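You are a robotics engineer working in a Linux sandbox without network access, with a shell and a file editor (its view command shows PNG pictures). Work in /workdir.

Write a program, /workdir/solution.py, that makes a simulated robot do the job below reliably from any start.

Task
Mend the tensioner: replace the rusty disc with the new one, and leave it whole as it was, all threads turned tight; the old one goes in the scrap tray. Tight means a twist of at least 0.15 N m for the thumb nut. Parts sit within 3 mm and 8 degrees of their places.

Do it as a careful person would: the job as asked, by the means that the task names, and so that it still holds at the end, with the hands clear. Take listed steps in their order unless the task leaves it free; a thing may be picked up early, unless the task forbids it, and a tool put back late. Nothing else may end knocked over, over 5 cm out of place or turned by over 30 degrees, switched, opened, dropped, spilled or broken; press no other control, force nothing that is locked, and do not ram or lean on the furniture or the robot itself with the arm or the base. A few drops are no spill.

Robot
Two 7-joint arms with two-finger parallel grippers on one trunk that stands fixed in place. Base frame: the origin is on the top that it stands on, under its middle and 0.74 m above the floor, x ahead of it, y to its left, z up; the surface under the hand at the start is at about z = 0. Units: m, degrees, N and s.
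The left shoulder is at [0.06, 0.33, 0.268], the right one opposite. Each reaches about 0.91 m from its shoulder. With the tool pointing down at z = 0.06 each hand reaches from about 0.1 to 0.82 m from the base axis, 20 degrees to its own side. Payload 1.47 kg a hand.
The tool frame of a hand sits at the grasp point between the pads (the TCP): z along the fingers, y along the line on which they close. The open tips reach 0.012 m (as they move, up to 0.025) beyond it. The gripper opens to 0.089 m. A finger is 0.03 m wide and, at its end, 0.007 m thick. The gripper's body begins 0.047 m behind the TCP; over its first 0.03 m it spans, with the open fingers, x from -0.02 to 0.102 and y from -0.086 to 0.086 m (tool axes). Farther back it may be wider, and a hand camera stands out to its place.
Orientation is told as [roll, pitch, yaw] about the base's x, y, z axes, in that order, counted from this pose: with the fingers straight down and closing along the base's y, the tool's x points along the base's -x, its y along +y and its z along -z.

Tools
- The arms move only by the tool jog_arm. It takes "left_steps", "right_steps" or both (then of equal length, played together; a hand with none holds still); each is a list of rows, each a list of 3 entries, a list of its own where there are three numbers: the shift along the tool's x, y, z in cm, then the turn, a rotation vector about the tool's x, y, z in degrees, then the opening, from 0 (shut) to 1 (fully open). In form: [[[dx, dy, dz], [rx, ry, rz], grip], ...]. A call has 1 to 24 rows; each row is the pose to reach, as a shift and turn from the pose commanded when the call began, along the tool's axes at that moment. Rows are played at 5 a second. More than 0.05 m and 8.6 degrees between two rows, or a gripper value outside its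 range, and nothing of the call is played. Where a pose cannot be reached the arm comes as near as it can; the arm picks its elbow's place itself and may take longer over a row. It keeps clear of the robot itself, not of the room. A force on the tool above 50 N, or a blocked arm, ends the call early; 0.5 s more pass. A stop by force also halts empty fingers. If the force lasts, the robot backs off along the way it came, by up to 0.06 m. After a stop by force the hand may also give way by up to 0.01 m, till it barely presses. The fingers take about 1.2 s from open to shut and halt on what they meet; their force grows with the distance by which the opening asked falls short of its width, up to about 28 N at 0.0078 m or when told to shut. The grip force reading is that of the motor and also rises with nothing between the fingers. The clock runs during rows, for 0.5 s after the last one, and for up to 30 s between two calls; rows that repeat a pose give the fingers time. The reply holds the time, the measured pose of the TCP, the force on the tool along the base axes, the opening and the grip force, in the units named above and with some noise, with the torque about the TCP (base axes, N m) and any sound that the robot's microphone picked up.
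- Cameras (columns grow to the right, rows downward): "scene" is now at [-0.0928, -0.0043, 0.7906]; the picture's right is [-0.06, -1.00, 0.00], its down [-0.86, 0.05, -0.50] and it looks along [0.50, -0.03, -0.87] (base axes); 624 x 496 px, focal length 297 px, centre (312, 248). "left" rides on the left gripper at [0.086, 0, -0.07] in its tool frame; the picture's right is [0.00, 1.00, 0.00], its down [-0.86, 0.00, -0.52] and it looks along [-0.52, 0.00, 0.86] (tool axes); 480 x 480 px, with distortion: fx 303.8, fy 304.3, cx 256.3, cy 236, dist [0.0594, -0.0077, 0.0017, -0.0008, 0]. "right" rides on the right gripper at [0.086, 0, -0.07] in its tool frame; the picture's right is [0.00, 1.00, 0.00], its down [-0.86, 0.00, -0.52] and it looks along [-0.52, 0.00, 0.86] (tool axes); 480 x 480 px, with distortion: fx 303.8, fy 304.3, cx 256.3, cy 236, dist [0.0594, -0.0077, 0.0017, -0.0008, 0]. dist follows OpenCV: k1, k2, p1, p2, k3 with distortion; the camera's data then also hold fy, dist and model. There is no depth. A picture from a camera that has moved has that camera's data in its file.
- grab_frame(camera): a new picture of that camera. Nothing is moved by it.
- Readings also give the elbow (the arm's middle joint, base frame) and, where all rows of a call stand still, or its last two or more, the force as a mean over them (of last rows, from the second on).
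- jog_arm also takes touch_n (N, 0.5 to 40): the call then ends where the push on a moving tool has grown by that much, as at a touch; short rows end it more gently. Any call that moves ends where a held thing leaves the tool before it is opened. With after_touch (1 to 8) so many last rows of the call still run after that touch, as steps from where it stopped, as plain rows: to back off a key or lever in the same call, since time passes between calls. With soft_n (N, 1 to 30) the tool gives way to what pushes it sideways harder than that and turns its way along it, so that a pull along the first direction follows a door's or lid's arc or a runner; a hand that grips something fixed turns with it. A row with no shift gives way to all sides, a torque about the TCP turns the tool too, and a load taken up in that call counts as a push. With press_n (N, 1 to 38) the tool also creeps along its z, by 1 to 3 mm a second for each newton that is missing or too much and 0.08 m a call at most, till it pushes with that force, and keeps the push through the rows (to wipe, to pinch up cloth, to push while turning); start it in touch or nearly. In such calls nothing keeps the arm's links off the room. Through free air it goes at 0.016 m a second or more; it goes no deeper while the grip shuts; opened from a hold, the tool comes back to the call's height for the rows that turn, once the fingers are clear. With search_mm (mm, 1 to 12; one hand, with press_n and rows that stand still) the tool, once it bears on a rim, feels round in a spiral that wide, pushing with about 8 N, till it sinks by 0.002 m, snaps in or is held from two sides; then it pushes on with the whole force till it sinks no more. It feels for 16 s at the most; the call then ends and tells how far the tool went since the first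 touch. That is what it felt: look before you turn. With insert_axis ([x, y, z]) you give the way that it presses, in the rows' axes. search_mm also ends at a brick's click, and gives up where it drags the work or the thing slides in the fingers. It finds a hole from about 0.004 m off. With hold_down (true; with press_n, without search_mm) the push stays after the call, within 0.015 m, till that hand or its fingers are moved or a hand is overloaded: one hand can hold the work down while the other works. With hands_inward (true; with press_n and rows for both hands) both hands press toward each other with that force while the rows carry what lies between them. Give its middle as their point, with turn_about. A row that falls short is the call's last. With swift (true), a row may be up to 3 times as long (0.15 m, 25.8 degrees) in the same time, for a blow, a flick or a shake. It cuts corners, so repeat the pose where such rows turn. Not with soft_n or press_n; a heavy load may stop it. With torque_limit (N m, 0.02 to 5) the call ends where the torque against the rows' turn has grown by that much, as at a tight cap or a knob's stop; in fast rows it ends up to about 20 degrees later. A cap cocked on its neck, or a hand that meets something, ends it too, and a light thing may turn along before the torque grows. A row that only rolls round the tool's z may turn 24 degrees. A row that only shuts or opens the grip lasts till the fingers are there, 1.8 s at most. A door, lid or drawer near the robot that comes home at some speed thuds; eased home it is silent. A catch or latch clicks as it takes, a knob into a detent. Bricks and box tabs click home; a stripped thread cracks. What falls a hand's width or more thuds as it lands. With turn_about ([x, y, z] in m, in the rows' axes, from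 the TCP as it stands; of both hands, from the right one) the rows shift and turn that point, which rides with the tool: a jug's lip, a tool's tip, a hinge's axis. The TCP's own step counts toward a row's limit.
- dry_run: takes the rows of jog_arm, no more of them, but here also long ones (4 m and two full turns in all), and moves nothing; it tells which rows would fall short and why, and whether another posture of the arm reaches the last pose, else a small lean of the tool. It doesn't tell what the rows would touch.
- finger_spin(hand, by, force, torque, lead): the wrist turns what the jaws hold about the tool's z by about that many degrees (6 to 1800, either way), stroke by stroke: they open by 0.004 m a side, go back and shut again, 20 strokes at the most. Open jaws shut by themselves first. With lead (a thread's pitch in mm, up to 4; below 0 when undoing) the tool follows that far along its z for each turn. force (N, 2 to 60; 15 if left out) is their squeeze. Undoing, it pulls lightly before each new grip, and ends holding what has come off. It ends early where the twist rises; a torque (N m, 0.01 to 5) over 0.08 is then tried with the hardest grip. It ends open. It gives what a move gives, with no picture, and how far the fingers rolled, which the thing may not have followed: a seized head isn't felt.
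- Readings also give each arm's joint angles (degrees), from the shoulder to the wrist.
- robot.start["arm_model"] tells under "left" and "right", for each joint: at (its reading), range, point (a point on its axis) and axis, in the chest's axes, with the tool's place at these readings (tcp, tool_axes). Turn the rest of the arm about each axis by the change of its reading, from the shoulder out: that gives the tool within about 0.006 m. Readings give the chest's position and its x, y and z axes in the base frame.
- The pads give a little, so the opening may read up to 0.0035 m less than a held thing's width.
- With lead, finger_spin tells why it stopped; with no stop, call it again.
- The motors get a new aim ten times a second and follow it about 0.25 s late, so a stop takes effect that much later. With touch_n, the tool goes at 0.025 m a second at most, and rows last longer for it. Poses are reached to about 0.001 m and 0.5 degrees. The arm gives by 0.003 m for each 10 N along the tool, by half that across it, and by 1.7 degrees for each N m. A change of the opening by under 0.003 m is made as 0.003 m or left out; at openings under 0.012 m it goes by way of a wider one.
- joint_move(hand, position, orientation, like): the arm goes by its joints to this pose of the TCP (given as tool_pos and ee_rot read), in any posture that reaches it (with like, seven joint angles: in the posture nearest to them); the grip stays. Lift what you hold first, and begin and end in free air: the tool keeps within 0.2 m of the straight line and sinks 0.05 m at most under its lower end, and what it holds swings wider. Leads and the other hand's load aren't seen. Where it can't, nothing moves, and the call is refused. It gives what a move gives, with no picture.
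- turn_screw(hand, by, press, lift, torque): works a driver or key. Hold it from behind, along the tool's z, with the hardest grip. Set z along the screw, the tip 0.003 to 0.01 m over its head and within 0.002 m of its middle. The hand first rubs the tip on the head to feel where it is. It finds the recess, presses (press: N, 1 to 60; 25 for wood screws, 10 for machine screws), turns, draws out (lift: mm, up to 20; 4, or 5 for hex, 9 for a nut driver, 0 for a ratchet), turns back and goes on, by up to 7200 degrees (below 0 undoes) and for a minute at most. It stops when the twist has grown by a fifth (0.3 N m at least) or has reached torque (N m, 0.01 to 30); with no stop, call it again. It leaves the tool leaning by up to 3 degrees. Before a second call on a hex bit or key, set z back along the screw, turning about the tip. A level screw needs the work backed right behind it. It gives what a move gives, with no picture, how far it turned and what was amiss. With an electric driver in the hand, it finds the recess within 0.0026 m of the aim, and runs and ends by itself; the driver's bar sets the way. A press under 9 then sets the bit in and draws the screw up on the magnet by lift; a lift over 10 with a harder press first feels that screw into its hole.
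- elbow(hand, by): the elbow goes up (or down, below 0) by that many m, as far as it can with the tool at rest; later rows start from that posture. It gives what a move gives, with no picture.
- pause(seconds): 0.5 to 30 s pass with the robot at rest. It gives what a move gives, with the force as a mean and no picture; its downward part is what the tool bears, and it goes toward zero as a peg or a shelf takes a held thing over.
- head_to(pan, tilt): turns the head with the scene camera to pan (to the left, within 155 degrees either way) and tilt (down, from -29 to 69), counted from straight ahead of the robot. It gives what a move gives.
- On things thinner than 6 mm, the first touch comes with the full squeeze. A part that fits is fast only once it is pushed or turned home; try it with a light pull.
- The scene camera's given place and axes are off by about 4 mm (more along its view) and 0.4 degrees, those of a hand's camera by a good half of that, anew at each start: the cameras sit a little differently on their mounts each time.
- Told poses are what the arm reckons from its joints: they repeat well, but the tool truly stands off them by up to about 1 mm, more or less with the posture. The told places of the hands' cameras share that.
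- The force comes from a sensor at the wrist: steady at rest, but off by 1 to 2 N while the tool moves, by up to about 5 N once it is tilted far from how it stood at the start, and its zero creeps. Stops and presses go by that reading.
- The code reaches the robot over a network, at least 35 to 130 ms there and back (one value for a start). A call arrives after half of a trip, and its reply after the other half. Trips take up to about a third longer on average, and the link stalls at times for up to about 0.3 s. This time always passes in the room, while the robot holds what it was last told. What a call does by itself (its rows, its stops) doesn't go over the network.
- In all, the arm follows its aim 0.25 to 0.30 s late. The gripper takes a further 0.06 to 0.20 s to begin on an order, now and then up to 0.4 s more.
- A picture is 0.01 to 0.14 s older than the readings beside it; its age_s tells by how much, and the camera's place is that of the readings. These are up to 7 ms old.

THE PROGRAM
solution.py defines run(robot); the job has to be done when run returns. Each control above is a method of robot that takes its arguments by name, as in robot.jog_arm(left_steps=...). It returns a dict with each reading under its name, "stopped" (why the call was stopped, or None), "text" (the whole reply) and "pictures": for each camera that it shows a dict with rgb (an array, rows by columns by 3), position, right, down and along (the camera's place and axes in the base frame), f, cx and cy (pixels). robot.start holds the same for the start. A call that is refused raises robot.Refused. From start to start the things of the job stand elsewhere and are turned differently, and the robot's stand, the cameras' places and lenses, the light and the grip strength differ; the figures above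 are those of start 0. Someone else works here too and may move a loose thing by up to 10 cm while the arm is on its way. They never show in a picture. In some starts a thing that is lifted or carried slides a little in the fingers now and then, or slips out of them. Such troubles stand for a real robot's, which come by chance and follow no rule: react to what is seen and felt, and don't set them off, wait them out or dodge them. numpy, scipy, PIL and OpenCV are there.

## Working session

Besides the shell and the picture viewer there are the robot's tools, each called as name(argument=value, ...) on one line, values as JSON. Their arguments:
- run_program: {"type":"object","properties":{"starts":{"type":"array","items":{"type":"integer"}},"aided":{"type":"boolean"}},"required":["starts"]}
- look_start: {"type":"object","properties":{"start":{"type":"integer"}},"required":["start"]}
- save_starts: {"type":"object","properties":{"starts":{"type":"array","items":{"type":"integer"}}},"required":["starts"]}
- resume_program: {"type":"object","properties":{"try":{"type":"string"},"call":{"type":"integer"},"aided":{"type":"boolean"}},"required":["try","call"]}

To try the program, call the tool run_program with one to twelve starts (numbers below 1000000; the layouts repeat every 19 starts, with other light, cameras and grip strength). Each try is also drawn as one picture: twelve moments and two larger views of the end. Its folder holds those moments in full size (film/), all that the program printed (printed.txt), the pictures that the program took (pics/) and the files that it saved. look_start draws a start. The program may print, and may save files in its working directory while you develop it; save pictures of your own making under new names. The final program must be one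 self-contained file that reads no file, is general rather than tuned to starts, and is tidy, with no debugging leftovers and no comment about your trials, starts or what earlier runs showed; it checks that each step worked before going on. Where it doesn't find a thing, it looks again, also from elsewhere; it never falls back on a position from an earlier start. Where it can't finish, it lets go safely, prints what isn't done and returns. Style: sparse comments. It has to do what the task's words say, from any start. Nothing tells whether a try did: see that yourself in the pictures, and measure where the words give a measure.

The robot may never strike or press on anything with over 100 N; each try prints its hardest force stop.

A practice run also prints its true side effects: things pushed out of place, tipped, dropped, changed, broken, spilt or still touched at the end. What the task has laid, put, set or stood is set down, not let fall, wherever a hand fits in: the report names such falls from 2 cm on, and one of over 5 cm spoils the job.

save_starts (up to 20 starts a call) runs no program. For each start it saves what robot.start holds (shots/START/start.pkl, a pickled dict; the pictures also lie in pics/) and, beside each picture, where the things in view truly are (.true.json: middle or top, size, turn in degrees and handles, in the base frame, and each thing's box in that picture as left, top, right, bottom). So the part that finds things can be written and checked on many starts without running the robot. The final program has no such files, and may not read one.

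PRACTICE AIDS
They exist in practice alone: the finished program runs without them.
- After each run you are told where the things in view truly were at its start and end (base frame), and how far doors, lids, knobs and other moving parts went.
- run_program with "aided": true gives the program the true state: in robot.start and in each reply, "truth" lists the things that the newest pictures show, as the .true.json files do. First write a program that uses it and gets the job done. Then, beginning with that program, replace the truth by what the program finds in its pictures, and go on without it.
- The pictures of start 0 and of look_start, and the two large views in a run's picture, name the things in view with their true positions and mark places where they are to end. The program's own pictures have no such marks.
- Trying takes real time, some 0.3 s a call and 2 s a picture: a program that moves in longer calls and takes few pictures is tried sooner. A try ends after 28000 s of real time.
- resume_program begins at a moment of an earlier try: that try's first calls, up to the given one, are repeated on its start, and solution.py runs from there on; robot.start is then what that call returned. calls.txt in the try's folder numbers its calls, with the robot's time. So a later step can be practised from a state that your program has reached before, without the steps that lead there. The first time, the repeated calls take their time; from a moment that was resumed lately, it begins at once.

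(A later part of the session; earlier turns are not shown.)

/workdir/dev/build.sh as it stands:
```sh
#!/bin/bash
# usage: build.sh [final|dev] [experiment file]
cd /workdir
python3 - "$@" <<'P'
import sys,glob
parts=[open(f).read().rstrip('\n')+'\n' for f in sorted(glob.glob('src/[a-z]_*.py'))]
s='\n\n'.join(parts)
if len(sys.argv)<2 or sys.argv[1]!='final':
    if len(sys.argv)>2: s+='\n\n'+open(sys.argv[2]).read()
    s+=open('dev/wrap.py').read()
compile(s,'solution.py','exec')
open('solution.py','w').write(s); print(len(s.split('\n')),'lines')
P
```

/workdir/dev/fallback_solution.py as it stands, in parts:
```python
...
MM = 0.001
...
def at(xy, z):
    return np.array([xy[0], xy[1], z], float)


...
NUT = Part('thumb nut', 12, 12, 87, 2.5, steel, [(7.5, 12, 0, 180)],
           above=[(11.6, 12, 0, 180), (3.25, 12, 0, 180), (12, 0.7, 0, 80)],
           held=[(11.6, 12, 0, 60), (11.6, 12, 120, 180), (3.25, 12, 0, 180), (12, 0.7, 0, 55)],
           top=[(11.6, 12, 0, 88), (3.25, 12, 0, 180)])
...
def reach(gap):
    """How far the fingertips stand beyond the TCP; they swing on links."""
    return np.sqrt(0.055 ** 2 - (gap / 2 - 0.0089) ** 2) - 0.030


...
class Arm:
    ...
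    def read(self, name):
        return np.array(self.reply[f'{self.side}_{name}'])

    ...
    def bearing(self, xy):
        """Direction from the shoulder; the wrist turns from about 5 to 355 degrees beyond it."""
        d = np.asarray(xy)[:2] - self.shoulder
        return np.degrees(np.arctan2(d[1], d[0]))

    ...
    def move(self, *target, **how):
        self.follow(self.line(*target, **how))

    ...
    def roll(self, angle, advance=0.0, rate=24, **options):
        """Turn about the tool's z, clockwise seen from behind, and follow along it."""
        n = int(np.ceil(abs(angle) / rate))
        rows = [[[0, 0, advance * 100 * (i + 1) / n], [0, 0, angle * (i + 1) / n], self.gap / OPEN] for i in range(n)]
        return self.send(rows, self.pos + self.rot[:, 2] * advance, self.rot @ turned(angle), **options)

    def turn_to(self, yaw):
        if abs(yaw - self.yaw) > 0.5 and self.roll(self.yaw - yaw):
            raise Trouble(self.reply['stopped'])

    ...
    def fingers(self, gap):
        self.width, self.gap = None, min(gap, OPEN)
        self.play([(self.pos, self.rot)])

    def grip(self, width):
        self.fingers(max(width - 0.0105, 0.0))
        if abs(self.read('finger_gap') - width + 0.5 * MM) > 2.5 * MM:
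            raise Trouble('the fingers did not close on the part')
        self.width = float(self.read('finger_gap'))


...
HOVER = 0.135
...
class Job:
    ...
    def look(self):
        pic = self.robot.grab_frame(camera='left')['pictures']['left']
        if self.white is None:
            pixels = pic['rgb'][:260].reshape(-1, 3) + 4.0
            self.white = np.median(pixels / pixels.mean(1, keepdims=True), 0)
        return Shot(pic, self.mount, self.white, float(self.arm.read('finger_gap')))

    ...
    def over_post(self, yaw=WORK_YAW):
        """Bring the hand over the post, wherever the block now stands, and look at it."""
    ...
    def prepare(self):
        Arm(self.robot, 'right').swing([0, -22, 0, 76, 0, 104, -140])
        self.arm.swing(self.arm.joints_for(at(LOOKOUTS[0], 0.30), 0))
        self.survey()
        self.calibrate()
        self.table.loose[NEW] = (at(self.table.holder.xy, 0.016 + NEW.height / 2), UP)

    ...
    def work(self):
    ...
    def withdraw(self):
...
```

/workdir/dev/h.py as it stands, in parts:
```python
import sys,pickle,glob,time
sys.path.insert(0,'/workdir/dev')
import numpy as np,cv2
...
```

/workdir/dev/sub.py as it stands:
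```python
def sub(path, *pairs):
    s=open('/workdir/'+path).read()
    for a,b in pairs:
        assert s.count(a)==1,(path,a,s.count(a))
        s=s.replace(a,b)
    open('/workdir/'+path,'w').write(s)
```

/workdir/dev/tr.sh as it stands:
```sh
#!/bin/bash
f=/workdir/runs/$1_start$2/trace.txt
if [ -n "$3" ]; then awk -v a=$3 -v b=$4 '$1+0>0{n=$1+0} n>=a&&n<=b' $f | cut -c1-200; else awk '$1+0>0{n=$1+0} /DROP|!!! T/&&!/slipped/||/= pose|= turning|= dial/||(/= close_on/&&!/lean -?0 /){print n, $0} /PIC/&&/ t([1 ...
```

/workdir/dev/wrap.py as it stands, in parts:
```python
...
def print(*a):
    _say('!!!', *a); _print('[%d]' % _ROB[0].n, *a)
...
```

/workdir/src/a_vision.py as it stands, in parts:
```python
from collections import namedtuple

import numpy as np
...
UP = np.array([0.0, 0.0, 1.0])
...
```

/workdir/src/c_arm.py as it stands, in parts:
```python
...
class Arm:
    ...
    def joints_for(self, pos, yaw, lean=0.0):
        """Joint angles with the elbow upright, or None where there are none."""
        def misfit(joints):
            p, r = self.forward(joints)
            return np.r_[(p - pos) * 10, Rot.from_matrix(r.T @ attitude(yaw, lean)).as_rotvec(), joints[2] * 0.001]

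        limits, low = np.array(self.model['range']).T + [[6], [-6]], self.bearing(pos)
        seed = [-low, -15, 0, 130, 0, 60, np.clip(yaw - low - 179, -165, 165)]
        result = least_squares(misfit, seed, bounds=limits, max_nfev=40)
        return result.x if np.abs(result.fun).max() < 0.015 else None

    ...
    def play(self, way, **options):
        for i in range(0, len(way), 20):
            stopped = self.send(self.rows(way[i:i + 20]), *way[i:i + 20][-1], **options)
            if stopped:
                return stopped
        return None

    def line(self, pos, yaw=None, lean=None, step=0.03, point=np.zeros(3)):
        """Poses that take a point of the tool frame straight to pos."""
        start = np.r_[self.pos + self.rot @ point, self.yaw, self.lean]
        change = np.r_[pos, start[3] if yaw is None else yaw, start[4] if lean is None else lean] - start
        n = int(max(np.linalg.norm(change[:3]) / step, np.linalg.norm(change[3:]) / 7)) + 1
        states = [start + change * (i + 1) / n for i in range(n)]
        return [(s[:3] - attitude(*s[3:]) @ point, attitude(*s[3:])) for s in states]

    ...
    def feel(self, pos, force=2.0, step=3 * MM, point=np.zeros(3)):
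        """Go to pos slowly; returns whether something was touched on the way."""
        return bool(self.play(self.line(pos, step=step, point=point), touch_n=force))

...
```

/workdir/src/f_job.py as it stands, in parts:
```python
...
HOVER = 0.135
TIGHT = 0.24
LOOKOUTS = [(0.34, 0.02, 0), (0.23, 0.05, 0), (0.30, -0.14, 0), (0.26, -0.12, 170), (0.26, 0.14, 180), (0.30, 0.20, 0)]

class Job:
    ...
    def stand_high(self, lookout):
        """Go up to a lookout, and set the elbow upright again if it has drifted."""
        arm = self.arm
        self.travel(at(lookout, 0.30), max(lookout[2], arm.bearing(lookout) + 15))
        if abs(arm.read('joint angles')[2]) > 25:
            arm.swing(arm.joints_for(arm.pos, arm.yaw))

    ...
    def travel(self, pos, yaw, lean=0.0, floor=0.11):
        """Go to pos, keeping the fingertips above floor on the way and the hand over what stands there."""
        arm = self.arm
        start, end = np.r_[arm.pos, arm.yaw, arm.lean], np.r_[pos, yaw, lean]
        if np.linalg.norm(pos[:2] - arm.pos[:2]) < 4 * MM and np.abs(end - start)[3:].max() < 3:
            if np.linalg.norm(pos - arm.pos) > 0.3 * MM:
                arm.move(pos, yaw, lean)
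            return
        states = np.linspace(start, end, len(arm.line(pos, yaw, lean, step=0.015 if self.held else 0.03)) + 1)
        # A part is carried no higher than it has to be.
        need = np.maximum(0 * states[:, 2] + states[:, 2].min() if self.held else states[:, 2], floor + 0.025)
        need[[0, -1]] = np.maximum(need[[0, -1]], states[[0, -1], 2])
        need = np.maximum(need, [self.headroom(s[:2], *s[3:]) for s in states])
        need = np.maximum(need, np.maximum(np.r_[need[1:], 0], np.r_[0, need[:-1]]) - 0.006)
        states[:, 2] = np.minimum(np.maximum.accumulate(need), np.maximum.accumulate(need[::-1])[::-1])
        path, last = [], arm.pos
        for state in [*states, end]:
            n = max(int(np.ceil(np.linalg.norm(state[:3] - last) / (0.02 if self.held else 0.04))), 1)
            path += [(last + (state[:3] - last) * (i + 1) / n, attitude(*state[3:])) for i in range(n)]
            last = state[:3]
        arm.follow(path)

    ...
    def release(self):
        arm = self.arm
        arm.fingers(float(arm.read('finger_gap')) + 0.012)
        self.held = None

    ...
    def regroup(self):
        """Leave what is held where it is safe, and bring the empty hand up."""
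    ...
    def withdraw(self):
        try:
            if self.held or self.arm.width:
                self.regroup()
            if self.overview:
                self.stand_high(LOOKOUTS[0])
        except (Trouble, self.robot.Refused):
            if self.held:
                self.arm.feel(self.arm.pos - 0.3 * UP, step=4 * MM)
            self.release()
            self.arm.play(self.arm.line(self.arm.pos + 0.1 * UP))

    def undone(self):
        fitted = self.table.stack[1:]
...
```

run_program(starts=[92,93,94,95,96,97,98,99,200,201,202,203], aided=true)

```text
start 92: the program ran to its end; ended at 442 s after 253 calls; force stops 0; side effects: none; picture: runs/035_start92/film.png
truly, at the start (base frame, m): tensioner block middle [0.352, 0.051, 0.048], turned -64.0 degrees; new disc middle [0.373, -0.117, 0.019], turned -90.0 degrees; spring cup middle [0.352, 0.051, 0.059], turned -64.0 degrees; tension spring middle [0.352, 0.051, 0.068], turned -64.0 degrees; number ring middle [0.352, 0.051, 0.082], turned -64.0 degrees; thumb nut middle [0.352, 0.051, 0.093], turned -64.0 degrees; rusty disc middle [0.352, 0.051, 0.053], turned -64.0 degrees; scrap tray top [0.248, -0.083, 0.004], turned -90.0 degrees; tensioner leaflet middle [0.545, 0.107, 0.133], turned -93.0 degrees; parts board middle [0.308, 0.207, 0.013], turned 0.0 degrees; short frame clamp middle [0.388, 0.362, 0.007], turned -102.0 degrees; spare disc holder middle [0.373, -0.117, 0.013], turned -90.0 degrees; long frame clamp middle [0.248, 0.362, 0.007], turned -2.0 degrees; scrap tray middle [0.248, -0.083, 0.009], turned -90.0 degrees; patchwork strip middle [0.403, 0.537, 0.027], turned -90.0 degrees; border frame middle [0.263, 0.537, 0.018], turned -90.0 degrees
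truly, at the end (base frame, m): tensioner block middle [0.352, 0.051, 0.048], turned -64.0 degrees; number ring middle [0.352, 0.051, 0.082], turned -66.0 degrees; thumb nut middle [0.352, 0.051, 0.093], turned -164.0 degrees; rusty disc middle [0.25, -0.084, 0.007], turned -73.0 degrees; scrap tray top [0.248, -0.083, 0.004], turned -90.0 degrees; tensioner leaflet middle [0.545, 0.107, 0.133], turned -93.0 degrees; scrap tray middle [0.248, -0.083, 0.009], turned -90.0 degrees; spare disc holder middle [0.373, -0.117, 0.013], turned -90.0 degrees; parts board middle [0.308, 0.207, 0.013], turned 0.0 degrees
END 441.8 True tight True scrapped True

start 93: the program ran to its end; ended at 424 s after 250 calls; force stops 0; side effects: none; picture: runs/035_start93/film.png
truly, at the start (base frame, m): tensioner block middle [0.352, 0.06, 0.048], turned -47.0 degrees; new disc middle [0.382, -0.112, 0.019], turned -65.0 degrees; spring cup middle [0.352, 0.06, 0.059], turned -47.0 degrees; number ring middle [0.352, 0.06, 0.082], turned -47.0 degrees; thumb nut middle [0.352, 0.06, 0.093], turned -47.0 degrees; rusty disc middle [0.352, 0.06, 0.053], turned -47.0 degrees; scrap tray top [0.248, -0.083, 0.004], turned -90.0 degrees; spare disc holder middle [0.382, -0.112, 0.013], turned -65.0 degrees; tensioner leaflet middle [0.555, 0.16, 0.133], turned -91.0 degrees; scrap tray middle [0.248, -0.083, 0.009], turned -90.0 degrees; parts board middle [0.308, 0.207, 0.013], turned 0.0 degrees; short frame clamp middle [0.388, 0.362, 0.007], turned -102.0 degrees; long frame clamp middle [0.248, 0.362, 0.007], turned -2.0 degrees; patchwork strip middle [0.403, 0.537, 0.027], turned -90.0 degrees; border frame middle [0.263, 0.537, 0.018], turned -90.0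 degrees
truly, at the end (base frame, m): tensioner block middle [0.352, 0.06, 0.048], turned -47.0 degrees; new disc middle [0.353, 0.061, 0.052], turned -65.0 degrees; spring cup middle [0.352, 0.061, 0.059], turned -48.0 degrees; number ring middle [0.352, 0.061, 0.082], turned -48.0 degrees; thumb nut middle [0.352, 0.06, 0.093], turned -168.0 degrees; rusty disc middle [0.246, -0.085, 0.007], turned -57.0 degrees; scrap tray top [0.248, -0.083, 0.004], turned -90.0 degrees; scrap tray middle [0.248, -0.083, 0.009], turned -90.0 degrees; spare disc holder middle [0.382, -0.112, 0.013], turned -65.0 degrees; tensioner leaflet middle [0.555, 0.16, 0.133], turned -91.0 degrees; parts board middle [0.308, 0.207, 0.013], turned 0.0 degrees
END 424.2 True tight True scrapped True

start 94: the program ran to its end; ended at 447 s after 254 calls; force stops 0; side effects: none; picture: runs/035_start94/film.png
truly, at the start (base frame, m): tensioner block middle [0.215, 0.118, 0.048], turned -68.0 degrees; new disc middle [0.429, -0.053, 0.019], turned -92.0 degrees; number ring middle [0.215, 0.118, 0.082], turned -67.0 degrees; thumb nut middle [0.215, 0.118, 0.093], turned -68.0 degrees; scrap tray top [0.298, -0.033, 0.004], turned -90.0 degrees; spare disc holder middle [0.429, -0.053, 0.013], turned -92.0 degrees; short frame clamp middle [0.438, 0.412, 0.007], turned -102.0 degrees; scrap tray middle [0.298, -0.033, 0.009], turned -90.0 degrees; patchwork strip middle [0.453, 0.587, 0.027], turned -90.0 degrees; long frame clamp middle [0.298, 0.412, 0.007], turned -2.0 degrees; parts board middle [0.358, 0.257, 0.013], turned 0.0 degrees; tensioner leaflet middle [0.626, 0.128, 0.133], turned -88.0 degrees; border frame middle [0.313, 0.587, 0.018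], turned -90.0 degrees
truly, at the end (base frame, m): tensioner block middle [0.215, 0.118, 0.048], turned -68.0 degrees; number ring middle [0.215, 0.118, 0.082], turned -68.0 degrees; thumb nut middle [0.215, 0.118, 0.093], turned -173.0 degrees; rusty disc middle [0.293, -0.036, 0.007], turned -77.0 degrees; scrap tray top [0.298, -0.033, 0.004], turned -90.0 degrees; scrap tray middle [0.298, -0.033, 0.009], turned -90.0 degrees; spare disc holder middle [0.429, -0.053, 0.013], turned -92.0 degrees; tensioner leaflet middle [0.626, 0.128, 0.133], turned -88.0 degrees; parts board middle [0.358, 0.257, 0.013], turned 0.0 degrees
END 447.3 True tight True scrapped True

start 95: the program ran to its end; ended at 421 s after 250 calls; force stops 0; side effects: none; picture: runs/035_start95/film.png
truly, at the start (base frame, m): tensioner block middle [0.32, 0.036, 0.048], turned -100.0 degrees; new disc middle [0.422, -0.098, 0.019], turned -79.0 degrees; spring cup middle [0.32, 0.036, 0.059], turned -100.0 degrees; number ring middle [0.32, 0.036, 0.082], turned -100.0 degrees; thumb nut middle [0.32, 0.036, 0.093], turned -100.0 degrees; rusty disc middle [0.32, 0.036, 0.053], turned -100.0 degrees; scrap tray top [0.298, -0.133, 0.004], turned -90.0 degrees; tensioner leaflet middle [0.586, -0.079, 0.133], turned -90.0 degrees; spare disc holder middle [0.422, -0.098, 0.013], turned -79.0 degrees; scrap tray middle [0.298, -0.133, 0.009], turned -90.0 degrees; parts board middle [0.358, 0.157, 0.013], turned 0.0 degrees; long frame clamp middle [0.298, 0.312, 0.007], turned -2.0 degrees; short frame clamp middle [0.438, 0.312, 0.007], turned -102.0 degrees; border frame middle [0.313, 0.487, 0.018], turned -90.0 degrees; patchwork strip middle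 [0.453, 0.487, 0.027], turned -90.0 degrees
truly, at the end (base frame, m): tensioner block middle [0.32, 0.036, 0.048], turned -100.0 degrees; new disc middle [0.32, 0.036, 0.052], turned -80.0 degrees; spring cup middle [0.32, 0.036, 0.059], turned -100.0 degrees; tension spring middle [0.32, 0.036, 0.068], turned -100.0 degrees; number ring middle [0.321, 0.036, 0.082], turned -100.0 degrees; thumb nut middle [0.32, 0.036, 0.093], turned 143.0 degrees; rusty disc middle [0.296, -0.134, 0.007], turned -116.0 degrees; scrap tray top [0.298, -0.133, 0.004], turned -90.0 degrees; parts board middle [0.358, 0.157, 0.013], turned 0.0 degrees; spare disc holder middle [0.422, -0.098, 0.013], turned -79.0 degrees; scrap tray middle [0.298, -0.133, 0.009], turned -90.0 degrees; tensioner leaflet middle [0.586, -0.079, 0.133], turned -90.0 degrees; long frame clamp middle [0.298, 0.312, 0.007], turned -2.0 degrees; short frame clamp middle [0.438, 0.312, 0.007], turned -102.0 degrees
END 421.4 True tight True scrapped True

start 96: the program ran to its end; ended at 518 s after 295 calls; force stops 0; side effects: none; picture: runs/035_start96/film.png
truly, at the start (base frame, m): tensioner block middle [0.179, 0.044, 0.048], turned -75.0 degrees; new disc middle [0.316, 0.081, 0.019], turned -63.0 degrees; number ring middle [0.179, 0.044, 0.082], turned -75.0 degrees; thumb nut middle [0.179, 0.044, 0.093], turned -75.0 degrees; scrap tray top [0.298, -0.033, 0.004], turned -90.0 degrees; short frame clamp middle [0.438, 0.412, 0.007], turned -102.0 degrees; parts board middle [0.358, 0.257, 0.013], turned 0.0 degrees; tensioner leaflet middle [0.599, 0.138, 0.133], turned -86.0 degrees; long frame clamp middle [0.298, 0.412, 0.007], turned -2.0 degrees;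 scrap tray middle [0.298, -0.033, 0.009], turned -90.0 degrees; patchwork strip middle [0.453, 0.587, 0.027], turned -90.0 degrees; spare disc holder middle [0.316, 0.081, 0.013], turned -63.0 degrees; border frame middle [0.313, 0.587, 0.018], turned -90.0 degrees
truly, at the end (base frame, m): tensioner block middle [0.179, 0.044, 0.048], turned -75.0 degrees; new disc middle [0.179, 0.044, 0.052], turned -62.0 degrees; spring cup middle [0.179, 0.044, 0.059], turned -76.0 degrees; number ring middle [0.179, 0.044, 0.082], turned -79.0 degrees; thumb nut middle [0.179, 0.044, 0.093], turned 148.0 degrees; rusty disc middle [0.298, -0.036, 0.007], turned -85.0 degrees; scrap tray top [0.298, -0.033, 0.004], turned -90.0 degrees; spare disc holder middle [0.316, 0.081, 0.013], turned -63.0 degrees; scrap tray middle [0.298, -0.033, 0.009], turned -90.0 degrees; tensioner leaflet middle [0.599, 0.138, 0.133], turned -86.0 degrees; parts board middle [0.358, 0.257, 0.013], turned 0.0 degrees
END 518.1 True tight True scrapped True

start 97: the program ran to its end; ended at 415 s after 247 calls; force stops 0; side effects: none; picture: runs/035_start97/film.png
truly, at the start (base frame, m): tensioner block middle [0.396, 0.058, 0.048], turned -61.0 degrees; new disc middle [0.447, -0.103, 0.019], turned -93.0 degrees; spring cup middle [0.395, 0.058, 0.059], turned -61.0 degrees; tension spring middle [0.395, 0.058, 0.068], turned -61.0 degrees; number ring middle [0.395, 0.058, 0.082], turned -61.0 degrees; thumb nut middle [0.396, 0.058, 0.093], turned -61.0 degrees; rusty disc middle [0.395, 0.058, 0.053], turned -61.0 degrees; scrap tray top [0.298, -0.083, 0.004], turned -90.0 degrees; spare disc holder middle [0.447, -0.103, 0.013], turned -93.0 degrees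; tensioner leaflet middle [0.618, 0.008, 0.133], turned -87.0 degrees; scrap tray middle [0.298, -0.083, 0.009], turned -90.0 degrees; parts board middle [0.358, 0.207, 0.013], turned 0.0 degrees; short frame clamp middle [0.438, 0.362, 0.007], turned -102.0 degrees; long frame clamp middle [0.298, 0.362, 0.007], turned -2.0 degrees; patchwork strip middle [0.453, 0.537, 0.027], turned -90.0 degrees; border frame middle [0.313, 0.537, 0.018], turned -90.0 degrees
truly, at the end (base frame, m): tensioner block middle [0.395, 0.058, 0.048], turned -61.0 degrees; number ring middle [0.395, 0.057, 0.082], turned -61.0 degrees; thumb nut middle [0.395, 0.058, 0.093], turned -161.0 degrees; rusty disc middle [0.297, -0.084, 0.007], turned -71.0 degrees; scrap tray top [0.298, -0.083, 0.004], turned -90.0 degrees; scrap tray middle [0.298, -0.083, 0.009], turned -90.0 degrees; spare disc holder middle [0.447, -0.103, 0.013], turned -93.0 degrees; tensioner leaflet middle [0.618, 0.008, 0.133], turned -87.0 degrees; parts board middle [0.358, 0.207, 0.013], turned 0.0 degrees
END 415.4 True tight True scrapped True

start 98: the program ran to its end; ended at 1030 s after 530 calls; force stops 0; side effects: none; picture: runs/035_start98/film.png
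truly, at the start (base frame, m): tensioner block middle [0.328, 0.053, 0.048], turned -122.0 degrees; new disc middle [0.368, -0.12, 0.019], turned -80.0 degrees; spring cup middle [0.328, 0.053, 0.059], turned -122.0 degrees; number ring middle [0.328, 0.053, 0.082], turned -122.0 degrees; thumb nut middle [0.328, 0.053, 0.093], turned -122.0 degrees; rusty disc middle [0.328, 0.053, 0.053], turned -122.0 degrees; scrap tray top [0.248, -0.083, 0.004], turned -90.0 degrees; tensioner leaflet middle [0.566, -0.018, 0.133], turned -87.0 degrees; spare disc holder middle [0.368, -0.12, 0.013], turned -80.0 degrees; parts board middle [0.308, 0.207, 0.013], turned 0.0 degrees; short frame clamp middle [0.388, 0.362, 0.007], turned -102.0 degrees; scrap tray middle [0.248, -0.083, 0.009], turned -90.0 degrees; long frame clamp middle [0.248, 0.362, 0.007], turned -2.0 degrees; patchwork strip middle [0.403, 0.537, 0.027], turned -90.0 degrees
truly, at the end (base frame, m): tensioner block middle [0.328, 0.053, 0.048], turned -122.0 degrees; new disc middle [0.328, 0.053, 0.052], turned -83.0 degrees; spring cup middle [0.327, 0.053, 0.059], turned -122.0 degrees; tension spring middle [0.327, 0.053, 0.068], turned -122.0 degrees; number ring middle [0.328, 0.053, 0.082], turned -123.0 degrees; thumb nut middle [0.328, 0.053, 0.093], turned 6.0 degrees; rusty disc middle [0.248, -0.083, 0.007], turned -132.0 degrees; scrap tray top [0.248, -0.083, 0.004], turned -90.0 degrees; tensioner leaflet middle [0.566, -0.018, 0.133], turned -87.0 degrees; scrap tray middle [0.248, -0.083, 0.009], turned -90.0 degrees; spare disc holder middle [0.368, -0.12, 0.013], turned -80.0 degrees; parts board middle [0.308, 0.207, 0.013], turned 0.0 degrees
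[189] T: Trouble the part slipped from the fingers
[304] T: Trouble the nut does not take the thread
[369] T: Trouble the part slipped from the fingers
END 1029.9 True tight True scrapped True

start 99: the program ran to its end; ended at 420 s after 239 calls; force stops 0; side effects: none; picture: runs/035_start99/film.png
truly, at the start (base frame, m): tensioner block middle [0.344, 0.1, 0.048], turned -120.0 degrees; new disc middle [0.404, -0.091, 0.019], turned -56.0 degrees; spring cup middle [0.344, 0.1, 0.059], turned -120.0 degrees; number ring middle [0.344, 0.1, 0.082], turned -120.0 degrees; thumb nut middle [0.344, 0.1, 0.093], turned -120.0 degrees; rusty disc middle [0.344, 0.1, 0.053], turned -120.0 degrees; scrap tray top [0.298, -0.033, 0.004], turned -90.0 degrees; spare disc holder middle [0.404, -0.091, 0.013], turned -56.0 degrees; scrap tray middle [0.298, -0.033, 0.009], turned -90.0 degrees; tensioner leaflet middle [0.622, 0.139, 0.133], turned -90.0 degrees; short frame clamp middle [0.438, 0.412, 0.007], turned -102.0 degrees; parts board middle [0.358, 0.257, 0.013], turned 0.0 degrees; long frame clamp middle [0.298, 0.412, 0.007], turned -2.0 degrees; patchwork strip middle [0.453, 0.587, 0.027], turned -90.0 degrees; border frame middle [0.313, 0.587, 0.018], turned -90.0 degrees
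truly, at the end (base frame, m): tensioner block middle [0.343, 0.1, 0.048], turned -121.0 degrees; new disc middle [0.344, 0.1, 0.052], turned -55.0 degrees; spring cup middle [0.344, 0.1, 0.059], turned -119.0 degrees; tension spring middle [0.343, 0.1, 0.068], turned -119.0 degrees; number ring middle [0.344, 0.1, 0.082], turned -120.0 degrees; thumb nut middle [0.343, 0.1, 0.093], turned -118.0 degrees; rusty disc middle [0.299, -0.035, 0.007], turned -129.0 degrees; scrap tray top [0.298, -0.033, 0.004], turned -90.0 degrees; scrap tray middle [0.298, -0.033, 0.009], turned -90.0 degrees; spare disc holder middle [0.404, -0.091, 0.013], turned -56.0 degrees; tensioner leaflet middle [0.622, 0.139, 0.133], turned -90.0 degrees; parts board middle [0.358, 0.257, 0.013], turned 0.0 degrees
END 420.0 True tight True scrapped True

start 200: the program ran to its end; ended at 416 s after 245 calls; force stops 0; side effects: none; picture: runs/035_start200/film.png
truly, at the start (base frame, m): tensioner block middle [0.298, 0.053, 0.048], turned -64.0 degrees; new disc middle [0.369, -0.137, 0.019], turned -61.0 degrees; spring cup middle [0.298, 0.053, 0.059], turned -64.0 degrees; tension spring middle [0.298, 0.053, 0.068], turned -64.0 degrees; number ring middle [0.298, 0.053, 0.082], turned -64.0 degrees; thumb nut middle [0.298, 0.053, 0.093], turned -64.0 degrees; rusty disc middle [0.298, 0.053, 0.053], turned -64.0 degrees; scrap tray top [0.248, -0.083, 0.004], turned -90.0 degrees; tensioner leaflet middle [0.532, 0.077, 0.133], turned -90.0 degrees; parts board middle [0.308, 0.207, 0.013], turned 0.0 degrees; short frame clamp middle [0.388, 0.362, 0.007], turned -102.0 degrees; spare disc holder middle [0.369, -0.137, 0.013], turned -61.0 degrees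; long frame clamp middle [0.248, 0.362, 0.007], turned -2.0 degrees; scrap tray middle [0.248, -0.083, 0.009], turned -90.0 degrees; patchwork strip middle [0.403, 0.537, 0.027], turned -90.0 degrees; border frame middle [0.263, 0.537, 0.018], turned -90.0 degrees
truly, at the end (base frame, m): tensioner block middle [0.298, 0.053, 0.048], turned -64.0 degrees; new disc middle [0.299, 0.052, 0.052], turned -60.0 degrees; spring cup middle [0.299, 0.052, 0.059], turned -57.0 degrees; tension spring middle [0.298, 0.053, 0.068], turned -60.0 degrees; number ring middle [0.299, 0.052, 0.082], turned -64.0 degrees; thumb nut middle [0.298, 0.053, 0.093], turned -172.0 degrees; rusty disc middle [0.25, -0.084, 0.007], turned -74.0 degrees; scrap tray top [0.248, -0.083, 0.004], turned -90.0 degrees; tensioner leaflet middle [0.532, 0.077, 0.133], turned -90.0 degrees; scrap tray middle [0.248, -0.083, 0.009], turned -90.0 degrees; spare disc holder middle [0.369, -0.137, 0.013], turned -61.0 degrees; parts board middle [0.308, 0.207, 0.013], turned 0.0 degrees
END 415.7 True tight True scrapped True

start 201: the program ran to its end; ended at 439 s after 245 calls; force stops 0; side effects: none; picture: runs/035_start201/film.png
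truly, at the start (base frame, m): tensioner block middle [0.264, 0.07, 0.048], turned -59.0 degrees; new disc middle [0.325, -0.083, 0.019], turned -100.0 degrees; spring cup middle [0.264, 0.07, 0.059], turned -59.0 degrees; number ring middle [0.264, 0.07, 0.082], turned -59.0 degrees; thumb nut middle [0.264, 0.07, 0.093], turned -59.0 degrees; rusty disc middle [0.264, 0.07, 0.053], turned -59.0 degrees; scrap tray top [0.198, -0.083, 0.004], turned -90.0 degrees; tensioner leaflet middle [0.513, 0.095, 0.133], turned -88.0 degrees; spare disc holder middle [0.325, -0.083, 0.013], turned -100.0 degrees; short frame clamp middle [0.338, 0.362, 0.007], turned -102.0 degrees; parts board middle [0.258, 0.207, 0.013], turned 0.0 degrees; scrap tray middle [0.198, -0.083, 0.009], turned -90.0 degrees; long frame clamp middle [0.198, 0.362, 0.007], turned -2.0 degrees; patchwork strip middle [0.353, 0.537, 0.027], turned -90.0 degrees; border frame middle [0.213, 0.537, 0.018], turned -90.0 degrees
truly, at the end (base frame, m): tensioner block middle [0.264, 0.07, 0.048], turned -59.0 degrees; new disc middle [0.264, 0.07, 0.052], turned -100.0 degrees; spring cup middle [0.264, 0.069, 0.059], turned -58.0 degrees; tension spring middle [0.264, 0.07, 0.068], turned -58.0 degrees; number ring middle [0.264, 0.07, 0.082], turned -57.0 degrees; thumb nut middle [0.264, 0.07, 0.093], turned -175.0 degrees; rusty disc middle [0.199, -0.083, 0.007], turned -68.0 degrees; scrap tray top [0.198, -0.083, 0.004], turned -90.0 degrees; tensioner leaflet middle [0.513, 0.095, 0.133], turned -88.0 degrees; spare disc holder middle [0.325, -0.083, 0.013], turned -100.0 degrees; scrap tray middle [0.198, -0.083, 0.009], turned -90.0 degrees; parts board middle [0.258, 0.207, 0.013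], turned 0.0 degrees
END 439.0 True tight True scrapped True

start 202: the program ran to its end; ended at 446 s after 254 calls; force stops 0; side effects: none; picture: runs/035_start202/film.png
truly, at the start (base frame, m): tensioner block middle [0.302, 0.101, 0.048], turned -95.0 degrees; new disc middle [0.303, -0.096, 0.019], turned -115.0 degrees; spring cup middle [0.302, 0.101, 0.059], turned -95.0 degrees; number ring middle [0.302, 0.101, 0.082], turned -95.0 degrees; thumb nut middle [0.302, 0.101, 0.093], turned -95.0 degrees; rusty disc middle [0.302, 0.101, 0.053], turned -95.0 degrees; scrap tray top [0.198, -0.033, 0.004], turned -90.0 degrees; tensioner leaflet middle [0.493, 0.022, 0.133], turned -89.0 degrees; parts board middle [0.258, 0.257, 0.013], turned 0.0 degrees; short frame clamp middle [0.338, 0.412, 0.007], turned -102.0 degrees; spare disc holder middle [0.303, -0.096, 0.013], turned -115.0 degrees; long frame clamp middle [0.198, 0.412, 0.007], turned -2.0 degrees; patchwork strip middle [0.353, 0.587, 0.027], turned -90.0 degrees; scrap tray middle [0.198, -0.033, 0.009], turned -90.0 degrees
truly, at the end (base frame, m): tensioner block middle [0.302, 0.101, 0.048], turned -95.0 degrees; number ring middle [0.302, 0.102, 0.082], turned -95.0 degrees; thumb nut middle [0.302, 0.101, 0.093], turned 150.0 degrees; rusty disc middle [0.195, -0.037, 0.007], turned -105.0 degrees; scrap tray top [0.198, -0.033, 0.004], turned -90.0 degrees; tensioner leaflet middle [0.493, 0.022, 0.133], turned -89.0 degrees; spare disc holder middle [0.303, -0.096, 0.013], turned -115.0 degrees; scrap tray middle [0.198, -0.033, 0.009], turned -90.0 degrees; parts board middle [0.258, 0.257, 0.013], turned 0.0 degrees
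END 446.0 True tight True scrapped True

start 203: the program ran to its end; ended at 453 s after 253 calls; force stops 0; side effects: none; picture: runs/035_start203/film.png
truly, at the start (base frame, m): tensioner block middle [0.222, 0.125, 0.048], turned -149.0 degrees; new disc middle [0.33, -0.054, 0.019], turned -102.0 degrees; number ring middle [0.222, 0.125, 0.082], turned -148.0 degrees; thumb nut middle [0.222, 0.125, 0.093], turned -149.0 degrees; scrap tray top [0.198, -0.033, 0.004], turned -90.0 degrees; tensioner leaflet middle [0.501, 0.181, 0.133], turned -92.0 degrees; patchwork strip middle [0.353, 0.587, 0.027], turned -90.0 degrees; spare disc holder middle [0.33, -0.054, 0.013], turned -102.0 degrees; short frame clamp middle [0.338, 0.412, 0.007], turned -102.0 degrees; border frame middle [0.213, 0.587, 0.018], turned -90.0 degrees; scrap tray middle [0.198, -0.033, 0.009], turned -90.0 degrees; parts board middle [0.258, 0.257, 0.013], turned 0.0 degrees; long frame clamp middle [0.328, 0.762, 0.007], turned 4.0 degrees
truly, at the end (base frame, m): tensioner block middle [0.222, 0.125, 0.048], turned -148.0 degrees; new disc middle [0.222, 0.124, 0.052], turned -102.0 degrees; spring cup middle [0.222, 0.124, 0.059], turned -147.0 degrees; tension spring middle [0.224, 0.123, 0.068], turned -144.0 degrees; number ring middle [0.222, 0.124, 0.082], turned -148.0 degrees; thumb nut middle [0.222, 0.125, 0.093], turned 94.0 degrees; rusty disc middle [0.2, -0.036, 0.007], turned -158.0 degrees; scrap tray top [0.198, -0.033, 0.004], turned -90.0 degrees; spare disc holder middle [0.33, -0.054, 0.013], turned -102.0 degrees; tensioner leaflet middle [0.501, 0.181, 0.133], turned -92.0 degrees; scrap tray middle [0.198, -0.033, 0.009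], turned -90.0 degrees; parts board middle [0.258, 0.257, 0.013], turned 0.0 degrees
END 453.2 True tight True scrapped True
```

```bash
cd /workdir && bash dev/tr.sh 035 98 | head -20; cat > dev/x_torque.py <<'P'
def _probe(job, sign, n):
    arm = job.arm
    arm.fingers(0.038); job.over_post(); arm.turn_to(arm.bearing(job.post) + 150)
    arm.move(at(job.post, NUT.seat + NUT.tips + reach(0.024) + 2 * MM), step=0.005)
    idle = arm.read('torque')[2]; arm.grip(0.024); out = []
    for i in range(n):
        arm.roll(2 * sign); out.append(round(float(arm.read('torque')[2] - idle), 2))
        if out[-1] > 0.25: break
    arm.fingers(0.038); arm.move(at(job.post, HOVER)); job.look()
    return out
def experiment(robot):
    job = Job(robot); job.prepare()
    print('as found, undoing', _probe(job, -1, 12))
    job.work()
    print('after, tightening', _probe(job, 1, 8))
    job.withdraw()
P
sed -i 's/print(.after, tightening., _probe(job, 1, 8))/print("after, undoing", _probe(job, -1, 12))/' dev/x_torque.py; bash dev/build.sh dev dev/x_torque.py
```

```text
164 dial_turn () 0
195 thumb nut [281 83 11] y174 t90
204 pose (thumb nut) (0.6313, [281.7 83.8 11.6], [0.1 1. 0. ])
219 pose (thumb nut) (0.6172, [281.5 83.9 11.7], [0.2 1. 0. ])
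223 close_on thumb nut [267.4 86.4 28.2] yaw 169 lean 10 w 12
229 turning_place (thumb nut) ([204. 70. 0.], [216.6 77. 28.5], 28.95)
241 thumb nut [204 70 11] y29 t90
250 pose (thumb nut) (0.5923, [204.8 70.5 11.5], [-519.2 854.7 0. ])
255 close_on thumb nut [210.8 60.7 28.5] yaw 121 lean -10 w 24
261 turning_place (thumb nut) ([204. 70. 0.], [196.8 58. 23.8], 238.9)
284 pose (thumb nut) (0.7367, [204.5 70.7 6.5], [0. 0. 1.])
294 thumb nut [204 70 6] y81 t180
299 thumb nut [329 54 113] y-35 t180
304 T: Trouble the nut does not take the thread
307 thumb nut [256 105 57] y89 t180
325 pose (thumb nut) (0.7693, [256.1 105.4 6.4], [0. 0. 1.])
330 close_on thumb nut [246.9 105.4 29.1] yaw 0 lean -22 w 24
336 turning_place (thumb nut) ([202. 88. 0.], [191. 68.6 23.8], 240.4)
350 thumb nut [204 85 11] y-29 t90
359 pose (thumb nut) (0.6423, [203.6 86.1 11.5], [531.9 846.8 0. ])
1608 lines
```

run_program(starts=[84,99,93], aided=true)

```text
start 84: the program ran to its end; ended at 466 s after 284 calls; force stops 0; side effects: none; picture: runs/036_start84/film.png
truly, at the start (base frame, m): tensioner block middle [0.315, 0.077, 0.048], turned -125.0 degrees; new disc middle [0.332, -0.051, 0.019], turned -74.0 degrees; spring cup middle [0.315, 0.077, 0.059], turned -125.0 degrees; number ring middle [0.315, 0.077, 0.082], turned -125.0 degrees; thumb nut middle [0.315, 0.077, 0.093], turned -125.0 degrees; rusty disc middle [0.315, 0.077, 0.053], turned -125.0 degrees; scrap tray top [0.198, -0.083, 0.004], turned -90.0 degrees; tensioner leaflet middle [0.519, 0.043, 0.133], turned -88.0 degrees; short frame clamp middle [0.338, 0.362, 0.007], turned -102.0 degrees; spare disc holder middle [0.332, -0.051, 0.013], turned -74.0 degrees; parts board middle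 [0.258, 0.207, 0.013], turned 0.0 degrees; patchwork strip middle [0.353, 0.537, 0.027], turned -90.0 degrees; long frame clamp middle [0.198, 0.362, 0.007], turned -2.0 degrees; scrap tray middle [0.198, -0.083, 0.009], turned -90.0 degrees
truly, at the end (base frame, m): tensioner block middle [0.315, 0.077, 0.048], turned -125.0 degrees; new disc middle [0.315, 0.077, 0.053], turned -74.0 degrees; spring cup middle [0.315, 0.076, 0.06], turned -124.0 degrees; tension spring middle [0.315, 0.076, 0.068], turned -123.0 degrees; number ring middle [0.314, 0.077, 0.082], turned -123.0 degrees; thumb nut middle [0.315, 0.077, 0.093], turned -73.0 degrees; rusty disc middle [0.195, -0.082, 0.007], turned -134.0 degrees; scrap tray top [0.198, -0.083, 0.004], turned -90.0 degrees; tensioner leaflet middle [0.519, 0.043, 0.133], turned -88.0 degrees; spare disc holder middle [0.332, -0.051, 0.013], turned -74.0 degrees; scrap tray middle [0.198, -0.083, 0.009], turned -90.0 degrees; parts board middle [0.258, 0.207, 0.013], turned 0.0 degrees
[48] as found, undoing [-0.11, -0.08, -0.05, -0.01, -0.01, 0.01, 0.06, -0.04, -0.17, -0.21, -0.15, -0.14]
[282] after, undoing [-0.23, -0.21, -0.19, -0.16, -0.14, -0.1, -0.09, -0.06, -0.06, -0.05, -0.06, -0.02]
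END 465.6 True tight True scrapped True

start 99: the program ran to its end; ended at 523 s after 316 calls; force stops 0; side effects: none; picture: runs/036_start99/film.png
truly, at the start (base frame, m): tensioner block middle [0.344, 0.1, 0.048], turned -120.0 degrees; new disc middle [0.404, -0.091, 0.019], turned -56.0 degrees; spring cup middle [0.344, 0.1, 0.059], turned -120.0 degrees; number ring middle [0.344, 0.1, 0.082], turned -120.0 degrees; thumb nut middle [0.344, 0.1, 0.093], turned -120.0 degrees; rusty disc middle [0.344, 0.1, 0.053], turned -120.0 degrees; scrap tray top [0.298, -0.033, 0.004], turned -90.0 degrees; spare disc holder middle [0.404, -0.091, 0.013], turned -56.0 degrees; scrap tray middle [0.298, -0.033, 0.009], turned -90.0 degrees; tensioner leaflet middle [0.622, 0.139, 0.133], turned -90.0 degrees; short frame clamp middle [0.438, 0.412, 0.007], turned -102.0 degrees; parts board middle [0.358, 0.257, 0.013], turned 0.0 degrees; long frame clamp middle [0.298, 0.412, 0.007], turned -2.0 degrees; patchwork strip middle [0.453, 0.587, 0.027], turned -90.0 degrees; border frame middle [0.313, 0.587, 0.018], turned -90.0 degrees
truly, at the end (base frame, m): tensioner block middle [0.344, 0.1, 0.048], turned -118.0 degrees; new disc middle [0.343, 0.1, 0.052], turned -61.0 degrees; spring cup middle [0.344, 0.1, 0.059], turned -117.0 degrees; number ring middle [0.344, 0.1, 0.082], turned -118.0 degrees; thumb nut middle [0.344, 0.1, 0.093], turned 157.0 degrees; rusty disc middle [0.298, -0.036, 0.007], turned -128.0 degrees; scrap tray top [0.298, -0.033, 0.004], turned -90.0 degrees; scrap tray middle [0.298, -0.033, 0.009], turned -90.0 degrees; spare disc holder middle [0.404, -0.091, 0.013], turned -56.0 degrees;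 tensioner leaflet middle [0.622, 0.139, 0.133], turned -90.0 degrees; parts board middle [0.358, 0.257, 0.013], turned 0.0 degrees
[48] as found, undoing [-0.11, -0.09, -0.01, -0.05, 0.0, 0.06, 0.0, -0.13, -0.24, -0.18, -0.19, -0.14]
[88] T: Trouble the part slipped from the fingers
[314] after, undoing [-0.18, -0.17, -0.13, -0.12, -0.08, -0.07, -0.03, -0.01, 0.04, 0.04, -0.14, -0.17]
END 522.7 True tight True scrapped True

start 93: the program ran to its end; ended at 485 s after 295 calls; force stops 0; side effects: none; picture: runs/036_start93/film.png
truly, at the start (base frame, m): tensioner block middle [0.352, 0.06, 0.048], turned -47.0 degrees; new disc middle [0.382, -0.112, 0.019], turned -65.0 degrees; spring cup middle [0.352, 0.06, 0.059], turned -47.0 degrees; number ring middle [0.352, 0.06, 0.082], turned -47.0 degrees; thumb nut middle [0.352, 0.06, 0.093], turned -47.0 degrees; rusty disc middle [0.352, 0.06, 0.053], turned -47.0 degrees; scrap tray top [0.248, -0.083, 0.004], turned -90.0 degrees; spare disc holder middle [0.382, -0.112, 0.013], turned -65.0 degrees; tensioner leaflet middle [0.555, 0.16, 0.133], turned -91.0 degrees; scrap tray middle [0.248, -0.083, 0.009], turned -90.0 degrees; parts board middle [0.308, 0.207, 0.013], turned 0.0 degrees; short frame clamp middle [0.388, 0.362, 0.007], turned -102.0 degrees; long frame clamp middle [0.248, 0.362, 0.007], turned -2.0 degrees; patchwork strip middle [0.403, 0.537, 0.027], turned -90.0 degrees; border frame middle [0.263, 0.537, 0.018], turned -90.0 degrees
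truly, at the end (base frame, m): tensioner block middle [0.352, 0.06, 0.048], turned -47.0 degrees; new disc middle [0.353, 0.06, 0.052], turned -65.0 degrees; spring cup middle [0.353, 0.06, 0.059], turned -47.0 degrees; number ring middle [0.352, 0.06, 0.082], turned -48.0 degrees; thumb nut middle [0.352, 0.06, 0.093], turned 62.0 degrees; rusty disc middle [0.246, -0.084, 0.007], turned -56.0 degrees; scrap tray top [0.248, -0.083, 0.004], turned -90.0 degrees; scrap tray middle [0.248, -0.083, 0.009], turned -90.0 degrees; spare disc holder middle [0.382, -0.112, 0.013], turned -65.0 degrees; tensioner leaflet middle [0.555, 0.16, 0.133], turned -91.0 degrees; parts board middle [0.308, 0.207, 0.013], turned 0.0 degrees
[48] as found, undoing [-0.06, -0.19, -0.24, -0.18, -0.18, -0.13, -0.15, -0.11, -0.1, -0.08, -0.08, -0.03]
[293] after, undoing [-0.13, -0.1, -0.09, -0.06, -0.03, 0.02, 0.01, 0.06, 0.02, -0.09, -0.22, -0.21]
END 485.2 True tight True scrapped True
```

```bash
cd /workdir && python3 - <<'P'
import sys; sys.path.insert(0,'/workdir/dev')
from sub import sub
sub('src/a_vision.py',
("from collections import namedtuple\n",
'''"""Mend the thread tensioner with the left arm and its camera.

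The nut, the number ring and the cup with its spring come off the post and are parked on the table. The rusty
disc goes to the scrap tray and the new one on the post; then the parts go back and the nut is turned tight.
"""
from collections import namedtuple
from contextlib import suppress
'''))
sub('src/c_arm.py',
("least_squares(misfit, seed, bounds=limits, max_nfev=40)","least_squares(misfit, np.clip(seed, *limits), bounds=limits, max_nfev=40)"))
sub('src/f_job.py',
("""        try:
            if self.held or self.arm.width:
                self.regroup()
            if self.overview:
                self.stand_high(LOOKOUTS[0])
        except (Trouble, self.robot.Refused):
            if self.held:
                self.arm.feel(self.arm.pos - 0.3 * UP, step=4 * MM)
            self.release()
            self.arm.play(self.arm.line(self.arm.pos + 0.1 * UP))
""",
"""        \"\"\"Let go and stand clear, by the plainest way if the usual one fails.\"\"\"
        arm, troubles = self.arm, (Trouble, self.robot.Refused)
        with suppress(*troubles):
            if self.held or arm.width:
                self.regroup()
            if self.overview:
                self.stand_high(LOOKOUTS[0])
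            return
        with suppress(*troubles):
            if self.held:
                arm.feel(arm.pos - 0.3 * UP, step=4 * MM)
        with suppress(*troubles):
            self.release()
            arm.play(arm.line(arm.pos + 0.1 * UP))
"""),
("""        need = np.maximum(0 * states[:, 2] + states[:, 2].min() if self.held else states[:, 2], floor + 0.025)
""","""        need = np.maximum(np.full(len(states), states[:, 2].min()) if self.held else states[:, 2], floor + 0.025)
"""),
("""TIGHT = 0.24
LOOKOUTS""","""TIGHT = 0.24  # N m, with a margin over the 0.15 asked for
LOOKOUTS"""))
P
bash dev/build.sh final; awk 'length>120{print FILENAME": "FNR": "length}' solution.py; python3 -m pyflakes solution.py 2>&1 | head; grep -n "#" solution.py; grep -n "open(\|pickle\|truth\|print" solution.py; python3 - <<'P'
import ast,re
s=open('/workdir/solution.py').read(); t=ast.parse(s)
names=[n.name for n in ast.walk(t) if isinstance(n,(ast.FunctionDef,ast.ClassDef))]
print('unused:',[n for n in set(names) if len(re.findall(r'\b'+n+r'\b',s))<2])
P
```

```text
1512 lines
python3.13: No module named pyflakes
645:        self.loose = {}  # part: (middle, axis)
678:            # The leaflet is the one wide thing beyond the block; it leans back.
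826:TIGHT = 0.24  # N m, with a margin over the 0.15 asked for
837:        self.held, self.grasp = None, np.zeros(3)  # the held part's foot in the tool frame
845:    # Looking
1002:    # Moving
1023:        # A part is carried no higher than it has to be.
1070:    # Taking and leaving parts
1289:            # A part that has slid down the fingers seems shifted along the tool's x.
1340:            if self.foot()[2] < NUT.seat + 3.3 * MM:  # upside down, it slides past the thread
1366:        if wanted == TIGHT:  # it spins freely
1408:    # The job
1457:        except Trouble:  # hemmed in by the other arm
322:    """The share of white print on the ring's face that axis points out of."""
332:    """The ring's print, unrolled by whole degrees."""
1511:        print('Not done:', '; '.join(job.undone()) + '.', *[f'Last trouble: {why}.' for why in troubles[-1:]])
unused: []
```

```bash
cd /workdir && cp solution.py dev/final_candidate.py && ls runs | sed 's/.*start//' | sort -n | uniq | tr '\n' ' '; ls shots | sort -n | tr '\n' ' '
```

```text
0 1 2 3 4 5 6 7 8 9 10 11 12 13 14 15 16 17 18 19 20 21 22 23 24 25 26 30 31 32 33 34 35 40 41 42 43 44 45 47 52 60 61 62 63 64 65 66 67 68 69 70 71 72 73 74 75 76 77 78 79 80 81 82 83 84 85 86 87 88 89 90 91 92 93 94 95 96 97 98 99 200 201 202 203 0 1 2 3 4 5 6 7 8 9 10 11 12 13 14 15 16 17 18 
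```

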